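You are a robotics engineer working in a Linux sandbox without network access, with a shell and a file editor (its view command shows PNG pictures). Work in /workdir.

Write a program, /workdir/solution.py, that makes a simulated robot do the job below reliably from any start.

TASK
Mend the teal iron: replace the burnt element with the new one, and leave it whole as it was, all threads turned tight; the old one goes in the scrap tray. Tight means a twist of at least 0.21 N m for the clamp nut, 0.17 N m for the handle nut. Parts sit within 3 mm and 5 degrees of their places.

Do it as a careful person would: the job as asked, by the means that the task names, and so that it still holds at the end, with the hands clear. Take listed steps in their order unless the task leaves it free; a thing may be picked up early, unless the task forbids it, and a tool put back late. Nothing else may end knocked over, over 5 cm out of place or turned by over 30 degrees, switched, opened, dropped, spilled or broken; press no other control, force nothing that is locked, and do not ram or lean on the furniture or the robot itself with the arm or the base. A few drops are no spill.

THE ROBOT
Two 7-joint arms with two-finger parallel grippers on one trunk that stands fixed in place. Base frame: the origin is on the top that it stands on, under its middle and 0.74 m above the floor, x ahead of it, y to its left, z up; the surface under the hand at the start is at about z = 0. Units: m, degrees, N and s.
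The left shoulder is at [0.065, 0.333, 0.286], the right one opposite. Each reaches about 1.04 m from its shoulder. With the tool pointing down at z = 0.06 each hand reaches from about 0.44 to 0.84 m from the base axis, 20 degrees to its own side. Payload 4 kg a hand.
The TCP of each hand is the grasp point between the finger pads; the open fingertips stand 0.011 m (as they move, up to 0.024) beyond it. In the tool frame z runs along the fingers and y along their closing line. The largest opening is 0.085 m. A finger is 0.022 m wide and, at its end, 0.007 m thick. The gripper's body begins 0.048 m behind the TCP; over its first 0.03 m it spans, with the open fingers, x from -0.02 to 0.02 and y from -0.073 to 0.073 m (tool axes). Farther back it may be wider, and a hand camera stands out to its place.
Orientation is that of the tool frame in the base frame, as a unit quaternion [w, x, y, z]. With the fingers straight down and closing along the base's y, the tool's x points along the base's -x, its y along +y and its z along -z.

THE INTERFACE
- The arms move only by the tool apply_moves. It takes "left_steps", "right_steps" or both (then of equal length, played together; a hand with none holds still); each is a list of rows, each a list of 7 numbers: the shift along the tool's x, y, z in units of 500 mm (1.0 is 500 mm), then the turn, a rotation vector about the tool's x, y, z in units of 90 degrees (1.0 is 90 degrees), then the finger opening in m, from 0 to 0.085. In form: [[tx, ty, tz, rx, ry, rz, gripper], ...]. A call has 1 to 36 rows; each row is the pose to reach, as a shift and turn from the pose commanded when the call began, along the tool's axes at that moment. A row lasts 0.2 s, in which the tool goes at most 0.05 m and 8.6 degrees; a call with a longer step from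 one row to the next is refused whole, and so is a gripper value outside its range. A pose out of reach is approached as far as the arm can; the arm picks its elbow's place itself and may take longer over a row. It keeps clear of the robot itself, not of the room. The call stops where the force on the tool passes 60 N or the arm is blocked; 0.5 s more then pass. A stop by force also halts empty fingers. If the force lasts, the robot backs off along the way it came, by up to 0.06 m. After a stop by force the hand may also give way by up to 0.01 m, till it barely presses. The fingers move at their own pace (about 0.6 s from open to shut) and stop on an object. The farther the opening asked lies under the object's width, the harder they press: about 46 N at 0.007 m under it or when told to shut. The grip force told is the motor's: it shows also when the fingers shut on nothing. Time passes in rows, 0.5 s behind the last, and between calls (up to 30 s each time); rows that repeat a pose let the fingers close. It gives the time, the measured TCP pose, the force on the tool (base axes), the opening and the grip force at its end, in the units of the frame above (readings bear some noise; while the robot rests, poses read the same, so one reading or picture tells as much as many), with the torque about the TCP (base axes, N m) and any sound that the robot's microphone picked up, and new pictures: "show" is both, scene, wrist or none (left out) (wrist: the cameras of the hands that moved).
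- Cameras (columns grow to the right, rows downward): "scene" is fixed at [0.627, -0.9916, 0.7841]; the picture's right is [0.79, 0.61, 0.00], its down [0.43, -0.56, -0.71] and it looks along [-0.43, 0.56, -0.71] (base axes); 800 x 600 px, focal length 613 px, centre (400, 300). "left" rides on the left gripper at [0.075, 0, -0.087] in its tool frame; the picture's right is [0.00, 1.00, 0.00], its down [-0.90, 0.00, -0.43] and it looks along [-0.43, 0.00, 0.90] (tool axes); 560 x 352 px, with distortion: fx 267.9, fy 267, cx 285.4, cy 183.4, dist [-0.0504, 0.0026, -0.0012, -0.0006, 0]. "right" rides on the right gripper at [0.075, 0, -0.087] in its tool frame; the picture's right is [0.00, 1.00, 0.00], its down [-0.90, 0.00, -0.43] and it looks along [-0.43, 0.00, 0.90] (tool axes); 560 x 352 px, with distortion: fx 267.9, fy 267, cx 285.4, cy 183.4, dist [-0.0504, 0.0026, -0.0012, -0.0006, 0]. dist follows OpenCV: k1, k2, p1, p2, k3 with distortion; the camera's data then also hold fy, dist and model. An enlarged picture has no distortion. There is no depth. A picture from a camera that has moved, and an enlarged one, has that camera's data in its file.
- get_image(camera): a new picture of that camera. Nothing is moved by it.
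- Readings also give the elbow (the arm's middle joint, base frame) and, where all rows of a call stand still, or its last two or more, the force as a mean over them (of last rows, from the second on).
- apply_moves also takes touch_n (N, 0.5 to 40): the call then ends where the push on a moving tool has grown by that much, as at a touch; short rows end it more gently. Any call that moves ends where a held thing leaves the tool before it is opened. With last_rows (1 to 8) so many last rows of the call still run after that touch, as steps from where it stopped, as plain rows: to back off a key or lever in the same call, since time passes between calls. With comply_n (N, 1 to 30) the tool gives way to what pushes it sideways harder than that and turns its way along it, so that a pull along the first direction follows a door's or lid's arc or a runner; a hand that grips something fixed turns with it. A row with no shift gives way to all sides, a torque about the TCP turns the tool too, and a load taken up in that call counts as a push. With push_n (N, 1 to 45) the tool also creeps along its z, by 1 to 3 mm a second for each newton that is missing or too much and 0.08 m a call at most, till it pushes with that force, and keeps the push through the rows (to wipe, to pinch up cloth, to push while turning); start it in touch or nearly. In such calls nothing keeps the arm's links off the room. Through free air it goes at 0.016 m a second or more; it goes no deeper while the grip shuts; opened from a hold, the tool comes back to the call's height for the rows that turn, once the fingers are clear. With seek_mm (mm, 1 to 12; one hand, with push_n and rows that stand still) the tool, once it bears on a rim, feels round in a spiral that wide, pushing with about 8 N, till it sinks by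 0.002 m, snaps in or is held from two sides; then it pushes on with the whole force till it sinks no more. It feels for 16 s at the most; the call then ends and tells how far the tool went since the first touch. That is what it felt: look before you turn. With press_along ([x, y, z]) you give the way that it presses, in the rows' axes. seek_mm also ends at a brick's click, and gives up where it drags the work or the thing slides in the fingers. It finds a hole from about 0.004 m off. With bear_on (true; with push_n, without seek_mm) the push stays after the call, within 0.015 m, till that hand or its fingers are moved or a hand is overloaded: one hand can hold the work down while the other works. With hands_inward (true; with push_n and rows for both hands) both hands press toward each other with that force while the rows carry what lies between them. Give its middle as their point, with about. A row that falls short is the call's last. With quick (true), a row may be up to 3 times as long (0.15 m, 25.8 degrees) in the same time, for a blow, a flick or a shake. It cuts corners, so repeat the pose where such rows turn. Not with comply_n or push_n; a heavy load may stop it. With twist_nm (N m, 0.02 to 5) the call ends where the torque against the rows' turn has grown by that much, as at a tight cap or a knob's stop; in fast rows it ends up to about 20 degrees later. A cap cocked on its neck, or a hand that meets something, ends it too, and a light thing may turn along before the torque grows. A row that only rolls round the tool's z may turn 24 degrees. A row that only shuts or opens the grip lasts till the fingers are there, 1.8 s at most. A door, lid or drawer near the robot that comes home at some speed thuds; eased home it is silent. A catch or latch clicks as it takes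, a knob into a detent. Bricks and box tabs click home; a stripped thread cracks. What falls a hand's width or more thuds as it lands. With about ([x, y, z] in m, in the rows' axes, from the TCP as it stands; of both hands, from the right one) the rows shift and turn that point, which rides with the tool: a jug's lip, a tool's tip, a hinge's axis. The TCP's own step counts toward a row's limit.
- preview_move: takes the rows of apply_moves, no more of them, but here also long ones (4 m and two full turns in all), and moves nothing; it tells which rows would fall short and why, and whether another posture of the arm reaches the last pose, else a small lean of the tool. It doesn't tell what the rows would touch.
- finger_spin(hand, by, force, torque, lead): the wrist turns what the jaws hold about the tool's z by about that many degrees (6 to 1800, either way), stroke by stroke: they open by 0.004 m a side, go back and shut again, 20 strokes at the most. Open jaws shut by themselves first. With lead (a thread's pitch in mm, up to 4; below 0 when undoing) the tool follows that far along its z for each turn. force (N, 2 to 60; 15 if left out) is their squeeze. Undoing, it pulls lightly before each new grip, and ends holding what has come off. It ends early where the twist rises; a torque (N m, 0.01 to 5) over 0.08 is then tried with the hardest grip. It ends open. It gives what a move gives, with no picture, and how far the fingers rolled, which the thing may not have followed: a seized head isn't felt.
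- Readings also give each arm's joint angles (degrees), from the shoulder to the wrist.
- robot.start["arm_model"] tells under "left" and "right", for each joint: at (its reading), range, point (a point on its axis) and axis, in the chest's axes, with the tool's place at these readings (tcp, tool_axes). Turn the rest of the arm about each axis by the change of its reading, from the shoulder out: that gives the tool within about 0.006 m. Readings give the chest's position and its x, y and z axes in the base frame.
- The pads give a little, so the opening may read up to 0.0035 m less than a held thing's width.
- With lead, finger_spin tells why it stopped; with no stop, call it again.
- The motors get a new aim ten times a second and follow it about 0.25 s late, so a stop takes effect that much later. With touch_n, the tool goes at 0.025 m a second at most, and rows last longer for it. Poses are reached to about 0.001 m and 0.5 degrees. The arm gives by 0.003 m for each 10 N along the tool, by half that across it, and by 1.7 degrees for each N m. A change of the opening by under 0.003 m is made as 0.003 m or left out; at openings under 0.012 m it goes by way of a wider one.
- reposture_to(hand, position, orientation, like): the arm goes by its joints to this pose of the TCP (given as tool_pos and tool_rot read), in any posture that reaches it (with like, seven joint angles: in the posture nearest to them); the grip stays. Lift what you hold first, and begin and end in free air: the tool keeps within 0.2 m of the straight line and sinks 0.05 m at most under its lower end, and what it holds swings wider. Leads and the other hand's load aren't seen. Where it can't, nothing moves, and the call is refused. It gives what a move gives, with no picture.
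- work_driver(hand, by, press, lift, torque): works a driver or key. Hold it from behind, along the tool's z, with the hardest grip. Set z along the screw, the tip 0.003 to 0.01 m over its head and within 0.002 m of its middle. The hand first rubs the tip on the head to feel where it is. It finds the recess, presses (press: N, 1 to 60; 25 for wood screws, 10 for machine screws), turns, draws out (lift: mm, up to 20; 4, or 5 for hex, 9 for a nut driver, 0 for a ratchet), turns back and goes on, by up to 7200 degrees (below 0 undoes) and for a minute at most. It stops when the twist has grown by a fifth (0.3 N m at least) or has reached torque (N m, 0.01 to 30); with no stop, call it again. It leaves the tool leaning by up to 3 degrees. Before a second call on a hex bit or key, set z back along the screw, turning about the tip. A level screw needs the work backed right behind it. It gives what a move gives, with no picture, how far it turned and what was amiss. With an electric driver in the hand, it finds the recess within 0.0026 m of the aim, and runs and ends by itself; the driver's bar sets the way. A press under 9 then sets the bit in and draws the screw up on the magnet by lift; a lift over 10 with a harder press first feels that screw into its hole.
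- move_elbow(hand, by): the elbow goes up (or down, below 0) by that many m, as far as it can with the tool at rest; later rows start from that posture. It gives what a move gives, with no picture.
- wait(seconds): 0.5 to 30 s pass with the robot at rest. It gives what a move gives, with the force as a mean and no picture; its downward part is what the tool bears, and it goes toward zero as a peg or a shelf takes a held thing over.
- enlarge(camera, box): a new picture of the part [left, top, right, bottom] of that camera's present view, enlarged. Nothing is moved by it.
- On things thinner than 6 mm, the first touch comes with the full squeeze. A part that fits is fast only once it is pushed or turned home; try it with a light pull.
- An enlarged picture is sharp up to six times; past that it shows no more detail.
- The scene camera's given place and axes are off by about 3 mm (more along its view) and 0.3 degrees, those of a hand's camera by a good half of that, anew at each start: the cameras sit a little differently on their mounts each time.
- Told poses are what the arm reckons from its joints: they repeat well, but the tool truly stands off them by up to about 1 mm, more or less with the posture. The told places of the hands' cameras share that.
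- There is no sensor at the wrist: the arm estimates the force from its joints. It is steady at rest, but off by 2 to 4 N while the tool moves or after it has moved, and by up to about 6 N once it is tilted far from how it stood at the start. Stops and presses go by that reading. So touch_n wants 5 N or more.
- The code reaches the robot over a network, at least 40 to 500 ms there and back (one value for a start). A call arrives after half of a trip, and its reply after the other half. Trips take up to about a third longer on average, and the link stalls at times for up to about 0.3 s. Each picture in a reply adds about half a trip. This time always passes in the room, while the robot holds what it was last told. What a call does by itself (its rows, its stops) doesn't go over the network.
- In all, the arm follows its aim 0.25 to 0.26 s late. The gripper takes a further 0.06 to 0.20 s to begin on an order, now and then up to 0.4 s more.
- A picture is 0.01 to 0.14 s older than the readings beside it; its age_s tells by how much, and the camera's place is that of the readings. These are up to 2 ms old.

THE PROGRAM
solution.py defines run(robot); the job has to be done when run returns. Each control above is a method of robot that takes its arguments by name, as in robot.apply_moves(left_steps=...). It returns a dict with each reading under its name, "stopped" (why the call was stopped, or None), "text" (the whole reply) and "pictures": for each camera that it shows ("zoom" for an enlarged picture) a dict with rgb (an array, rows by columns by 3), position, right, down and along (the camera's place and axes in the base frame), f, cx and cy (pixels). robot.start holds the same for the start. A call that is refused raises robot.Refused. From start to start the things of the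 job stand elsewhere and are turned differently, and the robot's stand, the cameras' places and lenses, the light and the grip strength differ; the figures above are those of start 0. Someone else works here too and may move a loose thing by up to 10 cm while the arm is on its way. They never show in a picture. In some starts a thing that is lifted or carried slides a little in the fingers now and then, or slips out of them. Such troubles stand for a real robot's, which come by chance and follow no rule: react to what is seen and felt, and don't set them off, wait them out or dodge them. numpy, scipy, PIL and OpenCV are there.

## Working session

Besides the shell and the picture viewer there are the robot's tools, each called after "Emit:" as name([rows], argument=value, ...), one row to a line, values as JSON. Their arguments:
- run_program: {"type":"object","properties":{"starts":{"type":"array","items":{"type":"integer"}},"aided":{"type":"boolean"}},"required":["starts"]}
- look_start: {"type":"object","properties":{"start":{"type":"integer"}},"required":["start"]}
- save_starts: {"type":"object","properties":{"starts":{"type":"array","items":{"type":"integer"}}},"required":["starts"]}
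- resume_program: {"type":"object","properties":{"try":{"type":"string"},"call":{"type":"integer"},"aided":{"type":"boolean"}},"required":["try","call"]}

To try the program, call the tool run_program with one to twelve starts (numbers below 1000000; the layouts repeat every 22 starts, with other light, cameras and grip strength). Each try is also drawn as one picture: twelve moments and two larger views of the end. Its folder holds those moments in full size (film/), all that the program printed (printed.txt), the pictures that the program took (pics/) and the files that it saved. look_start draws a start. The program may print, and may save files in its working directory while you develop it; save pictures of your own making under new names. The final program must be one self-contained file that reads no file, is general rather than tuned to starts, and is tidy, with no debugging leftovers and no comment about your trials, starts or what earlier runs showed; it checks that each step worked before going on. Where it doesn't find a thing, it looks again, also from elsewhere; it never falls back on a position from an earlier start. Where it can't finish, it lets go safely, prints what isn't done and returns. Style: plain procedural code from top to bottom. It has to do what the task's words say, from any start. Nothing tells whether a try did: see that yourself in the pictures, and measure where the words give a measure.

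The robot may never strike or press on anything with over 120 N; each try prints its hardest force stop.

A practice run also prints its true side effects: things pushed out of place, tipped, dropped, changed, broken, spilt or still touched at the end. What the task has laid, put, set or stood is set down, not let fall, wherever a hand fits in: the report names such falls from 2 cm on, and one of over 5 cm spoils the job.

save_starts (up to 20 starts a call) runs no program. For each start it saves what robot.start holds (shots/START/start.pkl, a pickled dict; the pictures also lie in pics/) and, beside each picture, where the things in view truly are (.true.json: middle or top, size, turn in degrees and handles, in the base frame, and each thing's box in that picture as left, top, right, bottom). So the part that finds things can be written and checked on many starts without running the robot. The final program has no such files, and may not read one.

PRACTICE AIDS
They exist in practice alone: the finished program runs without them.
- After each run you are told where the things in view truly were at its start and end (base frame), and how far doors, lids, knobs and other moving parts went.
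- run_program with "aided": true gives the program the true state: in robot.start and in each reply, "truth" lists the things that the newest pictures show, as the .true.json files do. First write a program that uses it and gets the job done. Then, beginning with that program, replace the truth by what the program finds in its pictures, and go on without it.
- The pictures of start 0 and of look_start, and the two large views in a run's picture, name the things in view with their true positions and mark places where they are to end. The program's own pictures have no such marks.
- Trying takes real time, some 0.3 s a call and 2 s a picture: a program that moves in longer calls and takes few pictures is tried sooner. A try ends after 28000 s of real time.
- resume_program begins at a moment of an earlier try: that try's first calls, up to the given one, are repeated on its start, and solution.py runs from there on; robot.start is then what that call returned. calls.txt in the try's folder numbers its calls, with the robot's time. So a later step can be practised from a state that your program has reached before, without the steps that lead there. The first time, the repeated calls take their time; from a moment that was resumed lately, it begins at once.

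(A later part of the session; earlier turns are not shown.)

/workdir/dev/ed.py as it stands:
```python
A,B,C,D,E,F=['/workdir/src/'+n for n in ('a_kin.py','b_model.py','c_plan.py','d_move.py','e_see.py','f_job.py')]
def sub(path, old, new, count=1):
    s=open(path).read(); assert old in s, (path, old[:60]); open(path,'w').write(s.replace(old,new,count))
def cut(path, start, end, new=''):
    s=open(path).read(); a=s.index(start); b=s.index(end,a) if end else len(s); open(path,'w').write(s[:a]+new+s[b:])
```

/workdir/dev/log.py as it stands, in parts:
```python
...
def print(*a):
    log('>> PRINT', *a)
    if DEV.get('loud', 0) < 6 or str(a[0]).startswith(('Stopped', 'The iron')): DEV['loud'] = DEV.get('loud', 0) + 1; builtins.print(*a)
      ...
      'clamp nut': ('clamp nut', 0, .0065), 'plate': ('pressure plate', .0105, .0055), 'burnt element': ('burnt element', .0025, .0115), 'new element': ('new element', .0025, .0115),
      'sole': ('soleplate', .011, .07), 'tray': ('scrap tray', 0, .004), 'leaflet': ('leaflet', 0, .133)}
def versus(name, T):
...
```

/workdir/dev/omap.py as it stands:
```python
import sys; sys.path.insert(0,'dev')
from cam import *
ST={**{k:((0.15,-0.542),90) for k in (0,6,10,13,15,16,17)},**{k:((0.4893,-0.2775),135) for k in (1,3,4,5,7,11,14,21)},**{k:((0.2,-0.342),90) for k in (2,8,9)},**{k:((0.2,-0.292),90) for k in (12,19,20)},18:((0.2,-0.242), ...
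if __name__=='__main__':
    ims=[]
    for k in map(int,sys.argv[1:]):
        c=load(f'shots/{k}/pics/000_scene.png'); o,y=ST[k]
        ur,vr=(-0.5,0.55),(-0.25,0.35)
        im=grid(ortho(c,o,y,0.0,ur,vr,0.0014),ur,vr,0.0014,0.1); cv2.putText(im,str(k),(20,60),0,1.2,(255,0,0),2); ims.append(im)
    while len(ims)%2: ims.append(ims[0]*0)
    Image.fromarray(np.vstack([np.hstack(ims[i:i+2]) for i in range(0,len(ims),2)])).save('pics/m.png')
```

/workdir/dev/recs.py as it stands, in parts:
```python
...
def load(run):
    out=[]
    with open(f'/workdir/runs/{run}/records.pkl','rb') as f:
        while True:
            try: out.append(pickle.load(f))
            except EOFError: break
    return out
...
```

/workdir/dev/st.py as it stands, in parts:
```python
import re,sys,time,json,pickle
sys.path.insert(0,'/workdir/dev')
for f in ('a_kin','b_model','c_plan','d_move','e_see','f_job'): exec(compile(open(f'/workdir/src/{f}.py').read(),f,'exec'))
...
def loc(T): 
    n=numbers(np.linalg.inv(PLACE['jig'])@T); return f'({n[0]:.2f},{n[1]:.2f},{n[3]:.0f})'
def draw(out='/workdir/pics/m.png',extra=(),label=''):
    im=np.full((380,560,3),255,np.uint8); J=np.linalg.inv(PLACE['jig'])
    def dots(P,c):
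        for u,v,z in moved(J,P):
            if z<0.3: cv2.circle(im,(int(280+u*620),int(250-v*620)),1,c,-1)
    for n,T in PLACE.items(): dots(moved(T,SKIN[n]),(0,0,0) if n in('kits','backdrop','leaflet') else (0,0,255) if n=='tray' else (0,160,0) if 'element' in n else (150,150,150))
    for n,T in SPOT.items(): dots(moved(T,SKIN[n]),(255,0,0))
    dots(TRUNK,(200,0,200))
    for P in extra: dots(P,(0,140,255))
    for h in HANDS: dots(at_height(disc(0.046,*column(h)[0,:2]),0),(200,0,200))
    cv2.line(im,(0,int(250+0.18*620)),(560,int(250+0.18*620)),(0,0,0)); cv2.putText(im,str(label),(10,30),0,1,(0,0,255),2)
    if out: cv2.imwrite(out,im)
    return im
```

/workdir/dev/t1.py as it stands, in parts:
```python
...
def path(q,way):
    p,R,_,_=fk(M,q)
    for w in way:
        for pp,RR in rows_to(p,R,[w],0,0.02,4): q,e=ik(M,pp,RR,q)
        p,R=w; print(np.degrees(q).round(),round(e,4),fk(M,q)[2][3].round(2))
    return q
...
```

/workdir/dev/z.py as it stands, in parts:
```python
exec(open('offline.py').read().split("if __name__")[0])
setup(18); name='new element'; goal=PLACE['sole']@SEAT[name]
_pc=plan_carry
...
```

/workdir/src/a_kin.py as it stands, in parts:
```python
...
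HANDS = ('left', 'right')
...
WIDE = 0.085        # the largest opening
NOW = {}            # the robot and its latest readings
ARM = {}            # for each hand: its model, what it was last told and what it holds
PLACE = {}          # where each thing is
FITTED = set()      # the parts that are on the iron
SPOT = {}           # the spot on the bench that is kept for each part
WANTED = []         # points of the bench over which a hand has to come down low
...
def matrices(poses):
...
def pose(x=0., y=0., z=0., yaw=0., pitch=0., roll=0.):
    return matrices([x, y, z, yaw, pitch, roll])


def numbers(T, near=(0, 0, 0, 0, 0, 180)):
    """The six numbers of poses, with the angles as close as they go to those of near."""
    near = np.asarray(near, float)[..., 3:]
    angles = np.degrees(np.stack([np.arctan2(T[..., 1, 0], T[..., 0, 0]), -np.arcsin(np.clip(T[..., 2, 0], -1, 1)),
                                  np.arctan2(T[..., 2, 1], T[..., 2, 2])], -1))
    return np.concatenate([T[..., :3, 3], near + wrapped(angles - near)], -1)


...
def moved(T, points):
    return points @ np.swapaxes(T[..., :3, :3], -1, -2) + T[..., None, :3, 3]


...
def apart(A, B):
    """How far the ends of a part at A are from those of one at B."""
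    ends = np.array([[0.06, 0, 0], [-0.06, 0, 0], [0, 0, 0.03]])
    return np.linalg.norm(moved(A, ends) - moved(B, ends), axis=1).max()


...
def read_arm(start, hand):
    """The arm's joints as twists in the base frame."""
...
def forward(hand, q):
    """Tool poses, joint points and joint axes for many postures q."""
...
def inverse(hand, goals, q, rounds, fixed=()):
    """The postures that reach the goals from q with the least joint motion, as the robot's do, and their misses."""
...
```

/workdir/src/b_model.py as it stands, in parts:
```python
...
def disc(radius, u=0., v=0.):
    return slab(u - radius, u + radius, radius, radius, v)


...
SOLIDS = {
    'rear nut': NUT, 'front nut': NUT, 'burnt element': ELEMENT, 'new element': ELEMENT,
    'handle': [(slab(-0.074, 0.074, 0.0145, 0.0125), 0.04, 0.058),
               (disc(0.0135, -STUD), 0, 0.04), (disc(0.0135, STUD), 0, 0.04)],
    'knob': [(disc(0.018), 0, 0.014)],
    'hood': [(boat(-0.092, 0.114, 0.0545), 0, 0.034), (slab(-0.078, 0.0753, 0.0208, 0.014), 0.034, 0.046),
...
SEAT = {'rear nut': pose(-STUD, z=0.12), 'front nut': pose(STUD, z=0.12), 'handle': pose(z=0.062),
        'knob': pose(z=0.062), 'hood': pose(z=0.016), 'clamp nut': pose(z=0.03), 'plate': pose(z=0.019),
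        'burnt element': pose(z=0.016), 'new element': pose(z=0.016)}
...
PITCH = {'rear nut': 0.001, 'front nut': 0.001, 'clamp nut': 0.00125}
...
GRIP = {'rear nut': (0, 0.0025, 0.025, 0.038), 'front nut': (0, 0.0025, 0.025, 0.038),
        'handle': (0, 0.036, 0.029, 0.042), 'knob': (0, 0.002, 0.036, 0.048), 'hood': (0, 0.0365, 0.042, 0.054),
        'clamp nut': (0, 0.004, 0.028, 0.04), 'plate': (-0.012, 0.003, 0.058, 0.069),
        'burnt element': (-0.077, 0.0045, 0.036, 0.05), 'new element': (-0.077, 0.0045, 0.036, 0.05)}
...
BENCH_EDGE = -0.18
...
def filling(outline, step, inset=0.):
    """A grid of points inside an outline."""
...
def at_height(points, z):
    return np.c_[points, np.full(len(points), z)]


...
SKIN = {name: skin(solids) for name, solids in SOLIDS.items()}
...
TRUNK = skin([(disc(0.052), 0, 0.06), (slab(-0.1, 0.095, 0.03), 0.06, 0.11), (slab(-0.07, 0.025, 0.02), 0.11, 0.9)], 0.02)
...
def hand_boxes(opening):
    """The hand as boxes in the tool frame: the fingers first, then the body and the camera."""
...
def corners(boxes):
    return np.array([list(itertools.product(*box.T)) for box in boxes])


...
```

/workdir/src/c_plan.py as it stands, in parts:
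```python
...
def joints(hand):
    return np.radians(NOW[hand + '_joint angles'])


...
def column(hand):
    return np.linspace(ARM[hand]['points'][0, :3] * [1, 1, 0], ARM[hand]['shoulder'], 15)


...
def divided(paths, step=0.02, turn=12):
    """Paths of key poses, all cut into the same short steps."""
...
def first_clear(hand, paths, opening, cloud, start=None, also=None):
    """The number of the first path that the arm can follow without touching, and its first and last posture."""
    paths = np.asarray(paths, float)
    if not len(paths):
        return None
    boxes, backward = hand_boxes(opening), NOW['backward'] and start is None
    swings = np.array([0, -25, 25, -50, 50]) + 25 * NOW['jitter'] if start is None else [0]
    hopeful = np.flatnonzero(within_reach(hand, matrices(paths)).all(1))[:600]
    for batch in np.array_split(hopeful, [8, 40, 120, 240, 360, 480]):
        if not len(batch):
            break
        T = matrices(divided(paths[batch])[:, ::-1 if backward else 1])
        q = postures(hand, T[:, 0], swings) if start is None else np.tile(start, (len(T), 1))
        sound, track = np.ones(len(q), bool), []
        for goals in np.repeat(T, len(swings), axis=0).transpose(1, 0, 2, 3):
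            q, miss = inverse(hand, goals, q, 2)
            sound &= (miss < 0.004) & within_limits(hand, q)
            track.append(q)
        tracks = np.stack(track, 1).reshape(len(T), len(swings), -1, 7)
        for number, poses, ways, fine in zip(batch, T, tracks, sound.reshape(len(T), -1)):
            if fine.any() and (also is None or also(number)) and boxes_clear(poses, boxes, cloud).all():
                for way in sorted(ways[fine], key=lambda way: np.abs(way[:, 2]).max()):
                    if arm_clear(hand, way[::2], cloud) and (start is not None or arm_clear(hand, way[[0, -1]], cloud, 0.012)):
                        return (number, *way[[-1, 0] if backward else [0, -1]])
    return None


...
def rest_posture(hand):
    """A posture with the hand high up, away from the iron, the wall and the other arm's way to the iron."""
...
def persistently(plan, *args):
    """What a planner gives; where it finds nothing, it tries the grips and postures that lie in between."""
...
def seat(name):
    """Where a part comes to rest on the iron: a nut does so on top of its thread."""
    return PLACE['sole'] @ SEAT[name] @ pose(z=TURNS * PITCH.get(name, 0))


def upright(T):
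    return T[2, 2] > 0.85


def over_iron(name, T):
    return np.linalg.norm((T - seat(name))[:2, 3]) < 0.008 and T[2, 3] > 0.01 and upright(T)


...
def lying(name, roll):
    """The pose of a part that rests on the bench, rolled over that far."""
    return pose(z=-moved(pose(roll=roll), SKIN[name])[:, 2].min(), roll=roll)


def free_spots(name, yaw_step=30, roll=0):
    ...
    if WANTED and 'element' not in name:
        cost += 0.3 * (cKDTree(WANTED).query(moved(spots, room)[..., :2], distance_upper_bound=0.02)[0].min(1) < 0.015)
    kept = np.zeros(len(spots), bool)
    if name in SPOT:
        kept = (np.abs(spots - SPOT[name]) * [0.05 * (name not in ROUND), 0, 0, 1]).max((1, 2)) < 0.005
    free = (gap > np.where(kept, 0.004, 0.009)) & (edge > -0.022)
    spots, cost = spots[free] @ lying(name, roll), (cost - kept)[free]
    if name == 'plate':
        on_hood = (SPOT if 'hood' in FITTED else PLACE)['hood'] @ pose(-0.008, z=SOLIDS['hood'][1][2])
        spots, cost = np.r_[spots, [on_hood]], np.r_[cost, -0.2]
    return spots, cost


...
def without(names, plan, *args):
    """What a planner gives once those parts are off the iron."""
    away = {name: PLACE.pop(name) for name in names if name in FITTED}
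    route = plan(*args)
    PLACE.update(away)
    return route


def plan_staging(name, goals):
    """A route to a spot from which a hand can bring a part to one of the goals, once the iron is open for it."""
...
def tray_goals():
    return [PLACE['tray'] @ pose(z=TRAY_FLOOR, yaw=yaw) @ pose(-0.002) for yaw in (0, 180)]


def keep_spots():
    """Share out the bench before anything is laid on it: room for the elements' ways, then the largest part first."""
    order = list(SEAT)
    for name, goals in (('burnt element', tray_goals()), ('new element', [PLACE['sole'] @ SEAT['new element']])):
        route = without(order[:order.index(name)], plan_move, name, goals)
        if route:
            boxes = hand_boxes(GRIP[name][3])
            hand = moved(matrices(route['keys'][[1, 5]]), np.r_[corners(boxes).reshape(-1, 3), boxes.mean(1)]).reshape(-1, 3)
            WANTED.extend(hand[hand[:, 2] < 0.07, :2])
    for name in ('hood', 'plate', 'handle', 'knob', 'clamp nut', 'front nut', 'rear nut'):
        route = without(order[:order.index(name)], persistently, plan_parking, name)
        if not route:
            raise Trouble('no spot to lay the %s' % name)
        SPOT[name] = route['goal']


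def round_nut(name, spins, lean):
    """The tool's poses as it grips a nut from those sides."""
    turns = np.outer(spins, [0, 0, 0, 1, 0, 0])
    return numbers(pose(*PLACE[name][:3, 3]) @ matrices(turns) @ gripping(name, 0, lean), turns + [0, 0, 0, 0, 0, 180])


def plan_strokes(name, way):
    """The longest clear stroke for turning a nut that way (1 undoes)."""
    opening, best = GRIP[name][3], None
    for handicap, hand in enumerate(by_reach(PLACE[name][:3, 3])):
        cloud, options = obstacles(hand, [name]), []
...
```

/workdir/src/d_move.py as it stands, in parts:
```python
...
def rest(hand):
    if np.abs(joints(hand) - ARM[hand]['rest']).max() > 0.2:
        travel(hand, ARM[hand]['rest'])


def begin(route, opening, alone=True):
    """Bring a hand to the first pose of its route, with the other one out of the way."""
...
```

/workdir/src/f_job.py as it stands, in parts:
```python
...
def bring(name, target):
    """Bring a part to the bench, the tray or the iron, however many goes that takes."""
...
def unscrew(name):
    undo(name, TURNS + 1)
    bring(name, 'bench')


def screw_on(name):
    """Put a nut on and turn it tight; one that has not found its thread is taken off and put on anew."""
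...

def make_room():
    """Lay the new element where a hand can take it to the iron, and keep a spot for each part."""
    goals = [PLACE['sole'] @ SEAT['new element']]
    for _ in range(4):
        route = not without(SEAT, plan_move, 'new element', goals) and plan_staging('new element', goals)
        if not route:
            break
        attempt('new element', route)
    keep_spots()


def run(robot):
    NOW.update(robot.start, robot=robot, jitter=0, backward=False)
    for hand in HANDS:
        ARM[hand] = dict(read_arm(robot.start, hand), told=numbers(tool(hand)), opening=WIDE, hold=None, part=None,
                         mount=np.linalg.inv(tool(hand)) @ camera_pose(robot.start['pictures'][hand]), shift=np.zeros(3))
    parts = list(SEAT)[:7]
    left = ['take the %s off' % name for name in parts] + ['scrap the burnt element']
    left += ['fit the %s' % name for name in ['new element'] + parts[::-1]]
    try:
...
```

```bash
cd /workdir && cat > /tmp/e6.py <<'E'
import sys; sys.path.insert(0,'/workdir/dev')
from ed import *
cut(C,"def keep_spots():","def round_nut(",'''def keep_spots():
    """Share out the bench before anything is laid on it: room for the elements' ways, then the largest part first.

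    Tell whether each part has a spot and the new element still has a way to the iron."""
    order, home = list(SEAT), [seat('new element')]
    SPOT.clear()
    WANTED.clear()
    for name, goals in (('burnt element', tray_goals()), ('new element', home)):
        route = without(order[:order.index(name)], plan_move, name, goals)
        if route:
            boxes = hand_boxes(GRIP[name][3])
            hand = moved(matrices(route['keys'][[1, 5]]), np.r_[corners(boxes).reshape(-1, 3), boxes.mean(1)]).reshape(-1, 3)
            WANTED.extend(hand[hand[:, 2] < 0.07, :2])
    for name in ('hood', 'plate', 'handle', 'knob', 'clamp nut', 'front nut', 'rear nut'):
        route = without(order[:order.index(name)], persistently, plan_parking, name)
        if not route:
            return False
        SPOT[name] = route['goal']
    now = dict(PLACE)
    PLACE.update(SPOT)
    route = without(['burnt element'], plan_move, 'new element', home)
    PLACE.update(now)
    return bool(route)


''')
cut(F,"def make_room():","def run(",'''def make_room():
    """Keep a spot for each part, and first lay the new element elsewhere if it would not get to the iron else."""
    for _ in range(3):
        if keep_spots():
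            return
        kept = dict(SPOT)
        SPOT.clear()
        route = plan_staging('new element', [seat('new element')])
        SPOT.update(kept)
        if not route or apart(route['goal'], PLACE['new element']) < 0.02:
            return
        attempt('new element', route)


''')
sub(C,"on_hood = (SPOT if 'hood' in FITTED else PLACE)['hood'] @","on_hood = (SPOT if 'hood' in FITTED else PLACE)['hood'] @")
E
python /tmp/e6.py; cat > dev/offline.py <<'E'
exec(open('/workdir/dev/st.py').read())
from omap import ST
def setup(k,rng=None):
    s=pickle.load(open(f'/workdir/shots/{k}/start.pkl','rb')); NOW.clear(); NOW.update(s); NOW['jitter']=0; NOW['backward']=False; PLACE.clear(); SPOT.clear(); WANTED.clear(); FITTED.clear()
    T={}
    for kk in [k]+[j for j in range(100,120) if j%22==k]:
      for c in ('scene','left','right'):
        for t in json.load(open(f'/workdir/shots/{kk}/pics/000_{c}.true.json'))['things']:
            if t['name']=='leaflet' and np.linalg.norm(np.array(t['centre'][:2])-ST[k][0])>0.45: continue
            T[t['name']]=t
    nz=lambda s=0.001:pose(*rng.normal(0,s,2),0,rng.normal(0,300*s)) if rng else np.eye(4)
    PLACE['jig']=PLACE['sole']=PLACE['kits']=PLACE['backdrop']=pose(*ST[k][0],0,ST[k][1])@nz()
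    for n in list(SEAT)[:-1]: PLACE[n]=PLACE['sole']@SEAT[n]; FITTED.add(n)
    t=T['new element']; PLACE['new element']=pose(*t['centre'][:2],0,t['yaw'])@pose(-0.002)@nz()
    t=T.get('scrap tray',dict(top=(PLACE['jig']@pose(-0.22,0.0))[:3,3],yaw=ST[k][1])); PLACE['tray']=pose(*t.get('top',t.get('centre'))[:2],0,t['yaw']+90)@nz()
    t=T.get('leaflet'); PLACE['leaflet']=(PLACE['jig']@pose(-0.03,0.33) if t is None else pose(*t['centre'][:2],0,t['yaw']))@nz(0.004)
    for h in HANDS:
        ARM[h]=read_arm(s,h); ARM[h].update(opening=WIDE,hold=None,told=numbers(forward(h,joints(h)[None])[0][0]))
    for h in HANDS: ARM[h]['rest']=rest_posture(h)
    for h in HANDS: put(h,ARM[h]['rest'])
def put(h,q): NOW[h+'_joint angles']=np.degrees(q); ARM[h]['told']=numbers(forward(h,q[None])[0][0])
def swing(h,q,*a): put(h,q)
def glide(h,keys,*a,opening=None,**k):
    q=joints(h)[None]
    for T in matrices(divided(np.array([[ARM[h]['told'],*keys]]))[0]): q=inverse(h,T[None],q,3)[0]
    NOW[h+'_joint angles']=np.degrees(q[0]); ARM[h]['told']=np.array(keys[-1])
    if opening is not None: ARM[h]['opening']=opening
def free_pose(name,T):
    P=moved(T,SKIN[name]); Q=np.concatenate([moved(U,SKIN[n]) for n,U in PLACE.items() if n!=name]+[TRUNK,moved(PLACE['tray'],at_height(filling(SOLIDS['tray'][0][0],0.01),0))]+[at_height(filling(disc(0.05,*column(h)[0,:2]),0.01),0) for h in HANDS])
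    return cKDTree(Q[Q[:,2]<0.07,:2]).query(P[:,:2])[0].min()>0.008 and moved(np.linalg.inv(PLACE['jig']),P)[:,1].min()>BENCH_EDGE
TROUBLE=dict(move=0,tumble=0)
def attempt(name,r):
    h=r['hand']
    if over_iron(name,r['goal']): begin(dict(r,posture=r['last'],keys=r['keys'][6:]),GRIP[name][3])
    if 'helper' in r:
        p=r['helper']; begin(p,p['opening']); glide(p['hand'],p['keys'][1:]); begin(r,GRIP[name][3],False); glide(h,r['keys'][1:3]); glide(p['hand'],p['keys'][::-1]); rest(p['hand']); out.append(f'<hold {p["hand"][0]}>')
    else: begin(r,GRIP[name][3])
    if name not in FITTED and RNG.random()<TROUBLE['move'] and upright(PLACE[name]) and not any('MOVED' in o for o in out):
        for _ in range(200):
            a,d=RNG.uniform(0,6.3),RNG.uniform(0.05,0.1); T=pose(d*np.cos(a),d*np.sin(a),-PLACE[name][2,3])@PLACE[name]@pose(yaw=RNG.uniform(-20,20))
            if free_pose(name,T): PLACE[name]=T; out.append(f'MOVED {name}{loc(T)}'); return
    if name=='handle' and name not in FITTED and RNG.random()<TROUBLE['tumble'] and not any('TUMBLE' in o for o in out):
        for _ in range(200):
            roll=RNG.choice([90,-90]*4+[180]); T=PLACE[name]@pose(*RNG.normal(0,0.02,2),0,RNG.normal(0,15))@lying(name,roll)
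            if free_pose(name,T): PLACE[name]=T; out.append(f'TUMBLE {roll}{loc(T)}'); return
    glide(h,r['keys'][1+2*('helper' in r):]); PLACE[name]=r['goal']; (FITTED.add if over_iron(name,r['goal']) else FITTED.discard)(name)
    k=np.array(r['keys']); out.append(f"{name[:7]}:{h[0]} l{-k[1,4]:.0f} t{k[5,3]-k[1,3]:.0f}"+('' if name in FITTED else loc(r['goal'])))
def strokes(name,way):
    r=persistently(plan_strokes,name,way); h=r['hand']; keys=np.r_[r['keys'],round_nut(name,r['spins'],r['lean'])]; begin(r,GRIP[name][3]); glide(h,np.r_[keys,keys[::-1]]); out.append(f"[{name[:5]} {h[0]} l{-keys[1,4]:.0f} s{abs(keys[-1,3]-keys[1,3]):.0f}]")
def undo(name,turns): strokes(name,1); PLACE[name]=seat(name)
def tighten(name): strokes(name,-1); return True
def job():
    t0=time.time(); make_room(); out.append(f'spots {time.time()-t0:.0f}s'); parts=list(SEAT)[:7]
    for name in parts: unscrew(name) if name in PITCH else bring(name,'bench')
    bring('burnt element','tray')
    for name in ['new element']+parts[::-1]: screw_on(name) if name in PITCH else bring(name,'iron')
    for h in HANDS: rest(h)
if __name__=='__main__':
  seed=int(sys.argv[1]); TROUBLE.update(move=float(sys.argv[2]),tumble=float(sys.argv[3]))
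  for k in map(int,sys.argv[4:]):
    RNG=np.random.default_rng(seed*100+k); setup(k,RNG); out=[]; t0=time.time()
    try: job()
    except Trouble as e:
        draw(f'/tmp/plan{k:02d}_{seed}.png',label=k); pickle.dump(dict(PLACE=PLACE,FITTED=FITTED,SPOT=SPOT,NOW=NOW,ARM=ARM,WANTED=WANTED),open(f'/tmp/st{k}_{seed}.pkl','wb')); out.append('FAILED '+str(e))
    open(f'/tmp/off{k}.txt','w').write(' '.join(out)); print(k,f'{time.time()-t0:.0f}s',' '.join(o for o in out if o.startswith(('MOVED','TUMBLE','FAIL','new','spots','handle')) ),flush=True)
E
cd dev; export OMP_NUM_THREADS=1 OPENBLAS_NUM_THREADS=1; (python offline.py 1 0.15 1 $(seq 0 2 21) > /tmp/o0.txt 2>&1 &  python offline.py 1 0.15 1 $(seq 1 2 21) > /tmp/o1.txt 2>&1 &) ; sleep 570; cat /tmp/o0.txt /tmp/o1.txt | cut -c1-330
```

```text
0 389s new ele:r l42 t42(0.01,0.15,0) spots 15s handle:r l-0 t0(0.19,-0.14,0) new ele:r l12 t0 TUMBLE -90(0.17,-0.16,17) handle:r l30 t-17(0.19,-0.14,0) handle:r l30 t0(0.19,-0.14,0) handle:r l30 t0(0.19,-0.14,0) handle:r l30 t0(0.19,-0.14,0) handle:r l30 t0(0.19,-0.14,0) handle:r l30 t0(0.19,-0.14,0) handle:r l30 t0(0.19,-0.14,
1 22s spots 6s handle:r l-0 t0(0.00,-0.13,0) new ele:r l12 t-27 MOVED plate(-0.15,0.15,3) TUMBLE 90(-0.03,-0.11,7) handle:r l-30 t143(0.30,-0.01,150) handle:r l-0 t-150
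3 28s spots 5s handle:r l-0 t0(0.00,0.12,0) new ele:r l-18 t-147 MOVED hood(0.21,0.15,-79) TUMBLE 180(-0.00,0.11,-2) FAILED no way to bring the handle to the iron
5 43s spots 7s handle:r l-0 t0(0.04,0.12,0) new ele:r l-18 t-108 TUMBLE 180(0.09,0.13,6) handle:r l-60 t-96(0.20,-0.06,-90) handle:r l-30 t-120(0.33,0.14,150) handle:r l-5 t-150 MOVED rear nut(0.02,-0.13,13)
7 17s spots 6s handle:r l-0 t0(0.00,-0.13,0) MOVED new element(0.31,-0.09,174) FAILED no way to bring the new element to the iron
9 238s new ele:l l-0 t89(0.21,0.06,80) spots 117s handle:l l-5 t-30(0.33,-0.07,-30) new ele:r l-24 t-80 MOVED clamp nut(0.22,0.11,11) TUMBLE 180(0.32,-0.05,-30) handle:r l-45 t-150(-0.23,0.12,-180) handle:r l30 t0(-0.14,0.12,-180) handle:r l30 t0(-0.14,0.12,-180) handle:r l30 t0(-0.14,0.12,-180) handle:r l30 t0(-0.14,0.12,-180) 
11 88s spots 6s handle:r l-0 t0(0.00,-0.13,0) MOVED new element(0.28,-0.10,-157) new ele:r l12 t157 TUMBLE 90(-0.01,-0.11,-4) handle:r l-30 t4(0.00,-0.13,0) handle:r l-24 t120(0.19,-0.01,120) handle:r l-0 t-120
```

```bash
cd /workdir; pgrep -af offline.py; wc -l src/*.py dev/*.py; cat build.sh; tail -30 /tmp/o0.txt; tail -30 /tmp/o1.txt
```

```text
   150 src/a_kin.py
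   145 src/b_model.py
   486 src/c_plan.py
   128 src/d_move.py
   473 src/e_see.py
   416 src/f_job.py
    29 dev/cam.py
     5 dev/ed.py
    16 dev/emu.py
    93 dev/lib.py
    72 dev/log.py
    31 dev/mounts.py
    65 dev/offline.py
    11 dev/omap.py
    79 dev/part1.py
    15 dev/recs.py
    34 dev/resid.py
    31 dev/see.py
    28 dev/st.py
    17 dev/t1.py
    17 dev/t2.py
    12 dev/t_held.py
     6 dev/t_rep.py
     8 dev/t_rep2.py
    20 dev/t_sight.py
    75 dev/truth.py
    15 dev/z.py
  2477 total
#!/bin/sh
# build.sh final | log | truth
cd /workdir; cat src/[a-f]*.py > solution.py
[ "$1" = truth ] && cat dev/truth.py >> solution.py
[ "$1" != final ] && cat dev/log.py >> solution.py
[ -n "$2" ] && cat "$2" >> solution.py
python -m py_compile solution.py
0 389s new ele:r l42 t42(0.01,0.15,0) spots 15s handle:r l-0 t0(0.19,-0.14,0) new ele:r l12 t0 TUMBLE -90(0.17,-0.16,17) handle:r l30 t-17(0.19,-0.14,0) handle:r l30 t0(0.19,-0.14,0) handle:r l30 t0(0.19,-0.14,0) handle:r l30 t0(0.19,-0.14,0) handle:r l30 t0(0.19,-0.14,0) handle:r l30 t0(0.19,-0.14,0) handle:r l30 t0(0.19,-0.14,0) handle:r l30 t0(0.19,-0.14,0) handle:r l30 t0(0.19,-0.14,0) handle:r l30 t0(0.19,-0.14,0) handle:r l30 t0(0.19,-0.14,0) handle:r l30 t0(0.19,-0.14,0) handle:r l30 t0(0.19,-0.14,0) handle:r l30 t0(0.19,-0.14,0) FAILED the handle is not on the iron
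1 22s spots 6s handle:r l-0 t0(0.00,-0.13,0) new ele:r l12 t-27 MOVED plate(-0.15,0.15,3) TUMBLE 90(-0.03,-0.11,7) handle:r l-30 t143(0.30,-0.01,150) handle:r l-0 t-150
3 28s spots 5s handle:r l-0 t0(0.00,0.12,0) new ele:r l-18 t-147 MOVED hood(0.21,0.15,-79) TUMBLE 180(-0.00,0.11,-2) FAILED no way to bring the handle to the iron
5 43s spots 7s handle:r l-0 t0(0.04,0.12,0) new ele:r l-18 t-108 TUMBLE 180(0.09,0.13,6) handle:r l-60 t-96(0.20,-0.06,-90) handle:r l-30 t-120(0.33,0.14,150) handle:r l-5 t-150 MOVED rear nut(0.02,-0.13,13)
7 17s spots 6s handle:r l-0 t0(0.00,-0.13,0) MOVED new element(0.31,-0.09,174) FAILED no way to bring the new element to the iron
9 238s new ele:l l-0 t89(0.21,0.06,80) spots 117s handle:l l-5 t-30(0.33,-0.07,-30) new ele:r l-24 t-80 MOVED clamp nut(0.22,0.11,11) TUMBLE 180(0.32,-0.05,-30) handle:r l-45 t-150(-0.23,0.12,-180) handle:r l30 t0(-0.14,0.12,-180) handle:r l30 t0(-0.14,0.12,-180) handle:r l30 t0(-0.14,0.12,-180) handle:r l30 t0(-0.14,0.12,-180) handle:r l30 t0(-0.14,0.12,-180) handle:r l30 t0(-0.14,0.12,-180) handle:r l30 t0(-0.14,0.12,-180) handle:r l30 t0(-0.14,0.12,-180) handle:r l30 t0(-0.14,0.12,-180) handle:r l30 t0(-0.14,0.12,-180) handle:r l30 t0(-0.14,0.12,-180) handle:r l30 t0(-0.14,0.12,-180) handle:r l30 t0(-0.14,0.12,-180) FAILED the handle is not on the iron
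11 88s spots 6s handle:r l-0 t0(0.00,-0.13,0) MOVED new element(0.28,-0.10,-157) new ele:r l12 t157 TUMBLE 90(-0.01,-0.11,-4) handle:r l-30 t4(0.00,-0.13,0) handle:r l-24 t120(0.19,-0.01,120) handle:r l-0 t-120
```

```bash
cd /workdir; cat src/a_kin.py src/b_model.py
```

```text
"""Mend the teal iron: take it apart, swap the element, and put it together again.

Lengths are in m and angles in degrees, but for joint angles (radians). A pose is a 4 x 4 matrix or, where it
is to be interpolated, the six numbers x, y, z, yaw, pitch, roll. A part's own frame has its origin in the
middle of its bottom face, x toward the iron's tip and z up.
"""
import itertools

import cv2
import numpy as np
from scipy.spatial import cKDTree
from scipy.spatial.transform import Rotation

HANDS = ('left', 'right')
OTHER = {'left': 'right', 'right': 'left'}
WRIST = 0.3095      # from the wrist joint to the TCP
WIDE = 0.085        # the largest opening

NOW = {}            # the robot and its latest readings
ARM = {}            # for each hand: its model, what it was last told and what it holds
PLACE = {}          # where each thing is
FITTED = set()      # the parts that are on the iron
SPOT = {}           # the spot on the bench that is kept for each part
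WANTED = []         # points of the bench over which a hand has to come down low
RANDOM = np.random.default_rng(0)


class Trouble(Exception):
    """A step did not work."""


class Dropped(Trouble):
    """A part has left the fingers."""


class Stuck(Trouble):
    """A part does not come off."""


# ---------------------------------------------------------------- poses and kinematics

def matrices(poses):
    poses = np.asarray(poses, float)
    flat = poses.reshape(-1, 6)
    T = np.tile(np.eye(4), (len(flat), 1, 1))
    T[:, :3, :3] = Rotation.from_euler('ZYX', flat[:, 3:], degrees=True).as_matrix()
    T[:, :3, 3] = flat[:, :3]
    return T.reshape(poses.shape[:-1] + (4, 4))


def pose(x=0., y=0., z=0., yaw=0., pitch=0., roll=0.):
    return matrices([x, y, z, yaw, pitch, roll])


def numbers(T, near=(0, 0, 0, 0, 0, 180)):
    """The six numbers of poses, with the angles as close as they go to those of near."""
    near = np.asarray(near, float)[..., 3:]
    angles = np.degrees(np.stack([np.arctan2(T[..., 1, 0], T[..., 0, 0]), -np.arcsin(np.clip(T[..., 2, 0], -1, 1)),
                                  np.arctan2(T[..., 2, 1], T[..., 2, 2])], -1))
    return np.concatenate([T[..., :3, 3], near + wrapped(angles - near)], -1)


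def wrapped(degrees):
    return (degrees + 180) % 360 - 180


def moved(T, points):
    return points @ np.swapaxes(T[..., :3, :3], -1, -2) + T[..., None, :3, 3]


def raised(six, by):
    return six + np.multiply.outer(by, [0, 0, 1, 0, 0, 0])


def apart(A, B):
    """How far the ends of a part at A are from those of one at B."""
    ends = np.array([[0.06, 0, 0], [-0.06, 0, 0], [0, 0, 0.03]])
    return np.linalg.norm(moved(A, ends) - moved(B, ends), axis=1).max()


def hovering(six):
    """The pose above a grip from which the hand looks and comes down."""
    return raised(six, np.maximum(0.06, 0.17 - six[..., 2]))


def read_arm(start, hand):
    """The arm's joints as twists in the base frame."""
    model = start['arm_model'][hand]
    chest, tool = np.eye(4), np.eye(4)
    chest[:3, :3], chest[:3, 3] = np.array(start['chest axes']).T, start['chest position']
    tool[:3, :3], tool[:3, 3] = np.array(model['tool_axes']).T, model['tcp']
    points = np.c_[model['point'], np.ones(7)] @ chest.T
    axes = np.array(model['axis']) @ chest[:3, :3].T
    axes /= np.linalg.norm(axes, axis=1)[:, None]
    twists = np.zeros((7, 4, 4))
    twists[:, :3, :3] = np.cross(np.eye(3), axes[:, None])
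    twists[:, :3, 3] = np.cross(points[:, :3], axes)
    return dict(at=np.radians(model['at']), limits=np.radians(model['range']).T, points=points, axes=axes,
                twists=twists, tool=chest @ tool, shoulder=points[1, :3], side=1 if hand == 'right' else -1)


def forward(hand, q):
    """Tool poses, joint points and joint axes for many postures q."""
    arm = ARM[hand]
    change = (q - arm['at'])[..., None, None]
    links = np.eye(4) + np.sin(change) * arm['twists'] + (1 - np.cos(change)) * (arm['twists'] @ arm['twists'])
    for i in range(1, 7):
        links[:, i] = links[:, i - 1] @ links[:, i]
    points = np.einsum('njab,jb->nja', links[:, :, :3], arm['points'])
    axes = np.einsum('njab,jb->nja', links[:, :, :3, :3], arm['axes'])
    return links[:, 6] @ arm['tool'], points, axes


def inverse(hand, goals, q, rounds, fixed=()):
    """The postures that reach the goals from q with the least joint motion, as the robot's do, and their misses."""
    for _ in range(rounds):
        T, points, axes = forward(hand, q)
        turn = np.cross(T[:, :3, :3], goals[:, :3, :3], axis=1).sum(2) / 2
        miss = np.c_[goals[:, :3, 3] - T[:, :3, 3], 0.3 * turn]
        J = np.concatenate([np.cross(axes, T[:, None, :3, 3] - points), 0.3 * axes], 2)
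        J[:, list(fixed)] = 0
        step = (J @ np.linalg.solve(J.transpose(0, 2, 1) @ J + 1e-5 * np.eye(6), miss[..., None]))[..., 0]
        q = q + step / np.maximum(1, np.abs(step).max(1) / 0.5)[:, None]
    return q, np.linalg.norm(miss, axis=1) + np.linalg.norm(T[:, :3, :3] - goals[:, :3, :3], axis=(1, 2)) / 10


def within_limits(hand, q):
    """Whether the postures keep off the joints' ends, with the elbow well bent and not far behind the shoulder."""
    low, high = ARM[hand]['limits'] + np.radians([[3, 3, 3, 10, 3, 3, 4], [-3, -3, -3, -0.7, -3, -3, -4]])
    return ((q > low) & (q < high)).all(-1) & (q[..., 1] > -0.3)


def within_reach(hand, T, spare=0.):
    span = np.linalg.norm(T[..., :3, 3] - WRIST * T[..., :3, 2] - ARM[hand]['shoulder'], axis=-1)
    return (span > 0.24 + spare) & (span < 0.732 - spare)


def postures(hand, goals, swings):
    """For each goal and each swing of the upper arm, the posture with the elbow above the wrist."""
    arm = ARM[hand]
    swing = np.tile(np.radians(swings), len(goals))
    goals = np.repeat(goals, len(swings), axis=0)
    away = goals[:, :3, 3] - WRIST * goals[:, :3, 2] - arm['shoulder']
    bearing = np.arctan2(away[:, 1], away[:, 0])
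    q = np.zeros((len(goals), 7)) + [0, 0.5, 0, 1.6, 0, 1.0, 0]
    q[:, 0], q[:, 2] = arm['side'] * bearing + 0.7 * swing, swing
    q[:, 6] = arm['side'] * (np.arctan2(goals[:, 0, 1], -goals[:, 1, 1]) - bearing)
    q = inverse(hand, goals, q, 14, fixed=[2])[0]
    return (q + np.pi) % (2 * np.pi) - np.pi


# ---------------------------------------------------------------- the things and their shapes

def boat(rear, tip, half):
    """The outline that the soleplate, hood, element and pressure plate share."""
    t = np.linspace(0, 1, 41)
    side = half * np.where(t < 0.35, 1 - 0.14 * (1 - t / 0.35) ** 2, 1 - 0.98 * (np.abs(t - 0.35) / 0.65) ** 2.1)
    u = rear + (tip - rear) * t
    return np.r_[np.c_[u, -side], np.c_[u, side][::-1]]


def slab(rear, front, half, corner=0., v=0.):
    """A rectangle with rounded corners."""
    a = np.radians(np.linspace(0, 90, 10) + np.arange(0, 360, 90)[:, None]).ravel()
    u = np.repeat([front - corner, rear + corner, rear + corner, front - corner], 10)
    return np.c_[u + corner * np.cos(a), v + np.repeat([1, 1, -1, -1], 10) * (half - corner) + corner * np.sin(a)]


def disc(radius, u=0., v=0.):
    return slab(u - radius, u + radius, radius, radius, v)


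STUD = 0.057        # the studs stand this far before and behind the spindle
STUD_TOP = 0.132
SPINDLE_TOP = 0.072

# Each thing as upright prisms: outline, bottom, top.
NUT = [(disc(0.0125), 0, 0.014)]
ELEMENT = [(boat(-0.085, 0.0903, 0.0404), 0, 0.003), (slab(-0.0845, -0.069, 0.0178, 0.002), 0.003, 0.021)]
SOLIDS = {
    'rear nut': NUT, 'front nut': NUT, 'burnt element': ELEMENT, 'new element': ELEMENT,
    'handle': [(slab(-0.074, 0.074, 0.0145, 0.0125), 0.04, 0.058),
               (disc(0.0135, -STUD), 0, 0.04), (disc(0.0135, STUD), 0, 0.04)],
    'knob': [(disc(0.018), 0, 0.014)],
    'hood': [(boat(-0.092, 0.114, 0.0545), 0, 0.034), (slab(-0.078, 0.0753, 0.0208, 0.014), 0.034, 0.046),
             (slab(-0.106, -0.092, 0.012), 0.017, 0.022)],
    'clamp nut': [(disc(0.014), 0, 0.013)],
    'plate': [(boat(-0.066, 0.087, 0.029), 0, 0.011)],
    'sole': [(boat(-0.0935, 0.1155, 0.056), 0.008, 0.016), (disc(0.003), 0.016, SPINDLE_TOP),
             (disc(0.003, -STUD), 0.016, STUD_TOP), (disc(0.003, STUD), 0.016, STUD_TOP)],
    'jig': [(slab(-0.125, 0.13, 0.08), 0, 0.008), (boat(-0.109, 0.115, 0.071), 0.008, 0.016)],
    'tray': [(slab(-0.1075, 0.1075, 0.0575, 0.012), 0, 0.022)],
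}
TRAY_FLOOR = 0.004
LEAFLET = np.array([[-0.21, -0.0965, 0], [0.21, -0.0965, 0], [0.21, 0.06, 0.265], [-0.21, 0.06, 0.265]])

# Each part's place on the iron, in the order in which they come off.
SEAT = {'rear nut': pose(-STUD, z=0.12), 'front nut': pose(STUD, z=0.12), 'handle': pose(z=0.062),
        'knob': pose(z=0.062), 'hood': pose(z=0.016), 'clamp nut': pose(z=0.03), 'plate': pose(z=0.019),
        'burnt element': pose(z=0.016), 'new element': pose(z=0.016)}
ROUND = ('rear nut', 'front nut', 'clamp nut', 'knob')
PITCH = {'rear nut': 0.001, 'front nut': 0.001, 'clamp nut': 0.00125}
TURNS = 6           # about so many turns take a nut from the start of its thread to its seat

# How each part is gripped: where along it, how high the fingertips end, its width there, and the opening.
GRIP = {'rear nut': (0, 0.0025, 0.025, 0.038), 'front nut': (0, 0.0025, 0.025, 0.038),
        'handle': (0, 0.036, 0.029, 0.042), 'knob': (0, 0.002, 0.036, 0.048), 'hood': (0, 0.0365, 0.042, 0.054),
        'clamp nut': (0, 0.004, 0.028, 0.04), 'plate': (-0.012, 0.003, 0.058, 0.069),
        'burnt element': (-0.077, 0.0045, 0.036, 0.05), 'new element': (-0.077, 0.0045, 0.036, 0.05)}

# The bench, from the jig that is fixed to it: its front edge, and as boxes (from, to, front, back, height)
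# the neighbours' work, and the wall with their leaflets.
BENCH_EDGE = -0.18
KITS = [(0.335, 0.52, 0.025, 0.065, 0.014), (0.354, 0.52, 0.042, 0.048, 0.082), (0.405, 0.52, -0.12, 0, 0.042), (-0.5, -0.365, -0.13, 0.16, 0.075)]
BACKDROP = [(-0.8, 1.0, 0.5, 0.5, 0.9), (0.47, 0.9, 0.26, 0.45, 0.26), (-0.8, -0.4, 0.24, 0.45, 0.26),
            (-0.8, -0.52, -0.12, 0.16, 0.14), (0.54, 0.9, -0.12, 0.2, 0.07)]


def spaced(outline, step):
    """Points at even steps round an outline, and its direction there."""
    loop = np.r_[outline, outline[:1]]
    way = np.r_[0, np.cumsum(np.linalg.norm(np.diff(loop, axis=0), axis=1) + 1e-9)]
    count = max(8, int(way[-1] / step))
    at = (np.arange(count) + 0.5) * way[-1] / count
    before, after = (np.c_[np.interp(at + d, way, loop[:, 0]), np.interp(at + d, way, loop[:, 1])]
                     for d in (-2e-4, 2e-4))
    return (before + after) / 2, (after - before) / np.linalg.norm(after - before, axis=1)[:, None]


def filling(outline, step, inset=0.):
    """A grid of points inside an outline."""
    low, high = outline.min(0), outline.max(0)
    axes = [np.linspace(a, b, int((b - a) / step) + 3)[1:-1] for a, b in zip(low, high)]
    contour = (outline * 1000).astype(np.float32)
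    return np.array([p for p in itertools.product(*axes)
                     if cv2.pointPolygonTest(contour, (p[0] * 1000, p[1] * 1000), True) >= inset * 1000]).reshape(-1, 2)


def at_height(points, z):
    return np.c_[points, np.full(len(points), z)]


def skin(solids, step=0.008):
    """Points on the walls and tops of prisms."""
    points = []
    for outline, bottom, top in solids:
        rim = spaced(outline, step)[0]
        points += [at_height(rim, z) for z in np.linspace(top, bottom, int((top - bottom) / step) + 2)]
        points.append(at_height(filling(outline, step), top))
    return np.concatenate(points)


SKIN = {name: skin(solids) for name, solids in SOLIDS.items()}
SKIN['tray'] = np.concatenate([at_height(spaced(SOLIDS['tray'][0][0], 0.006)[0], z) for z in (0.008, 0.015, 0.022)])
SKIN['leaflet'] = np.linspace(np.linspace(*LEAFLET[:2], 29), np.linspace(*LEAFLET[:1:-1], 29), 21).reshape(-1, 3)
SKIN['kits'] = skin([(slab(a, b, (d - c) / 2, v=(c + d) / 2), 0, h) for a, b, c, d, h in KITS], 0.014)
SKIN['backdrop'] = skin([(slab(a, b, (d - c) / 2, v=(c + d) / 2), 0, h) for a, b, c, d, h in BACKDROP], 0.055)
MARGIN = {'sole': 0.001, 'jig': 0.001, 'leaflet': 0.012, 'kits': 0.008, 'backdrop': 0.035}
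TRUNK = skin([(disc(0.052), 0, 0.06), (slab(-0.1, 0.095, 0.03), 0.06, 0.11), (slab(-0.07, 0.025, 0.02), 0.11, 0.9)], 0.02)


def finger_end(opening):
    """How far the fingertips stand beyond the TCP."""
    return np.sqrt(0.05715 ** 2 - (opening / 2 - 0.0049) ** 2) - 0.0325


def hand_boxes(opening):
    """The hand as boxes in the tool frame: the fingers first, then the body and the camera."""
    y, end, knuckle = opening / 2, finger_end(opening), 0.063 + 0.13 * opening
    finger = np.array([[[-0.011, y, end - 0.02], [0.011, y + 0.0075, end]],
                       [[-0.011, y, end - 0.04], [0.011, y + 0.02, end - 0.02]],
                       [[-0.019, y - 0.005, -0.048], [0.019, y + 0.032, end - 0.04]]])
    body = [[[-0.02, -knuckle, -0.095], [0.02, knuckle, -0.048]], [[-0.037, -0.03, -0.14], [0.037, 0.03, -0.097]],
            [[-0.054, -0.017, -0.116], [-0.033, 0.017, -0.08]], [[0.063, -0.017, -0.111], [0.096, 0.017, -0.079]],
            [[0.03, -0.012, -0.125], [0.07, 0.012, -0.1]], [[0.03, -0.047, -0.16], [0.075, 0.047, -0.137]]]
    return np.sort(np.r_[finger, finger * [1, -1, 1], body], axis=1)


def corners(boxes):
    return np.array([list(itertools.product(*box.T)) for box in boxes])


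def gripping(name, spin, lean, tilt=0):
    """The tool's pose in a part's frame: the hand leans about the jaws' line, which is level but for the tilt."""
    along, tip, width, _ = GRIP[name]
    if 'element' in name and spin % 180:
        tip += 0.004
    sine = np.sin(np.radians(lean))
    return (pose(along, 0, tip + 0.011 * abs(sine) + abs(tilt) * width / 115, spin)
            @ pose(0.007 * sine, pitch=-lean, roll=180 + tilt) @ pose(z=-finger_end(width)))


def pinching(along, spin, lean):
    """The tool's pose in the handle's frame as it pinches a leg from the side, to stand the handle up again."""
    return pose(along, 0, 0.017, spin, -lean, 180) @ pose(z=0.007 - finger_end(0.027))
```

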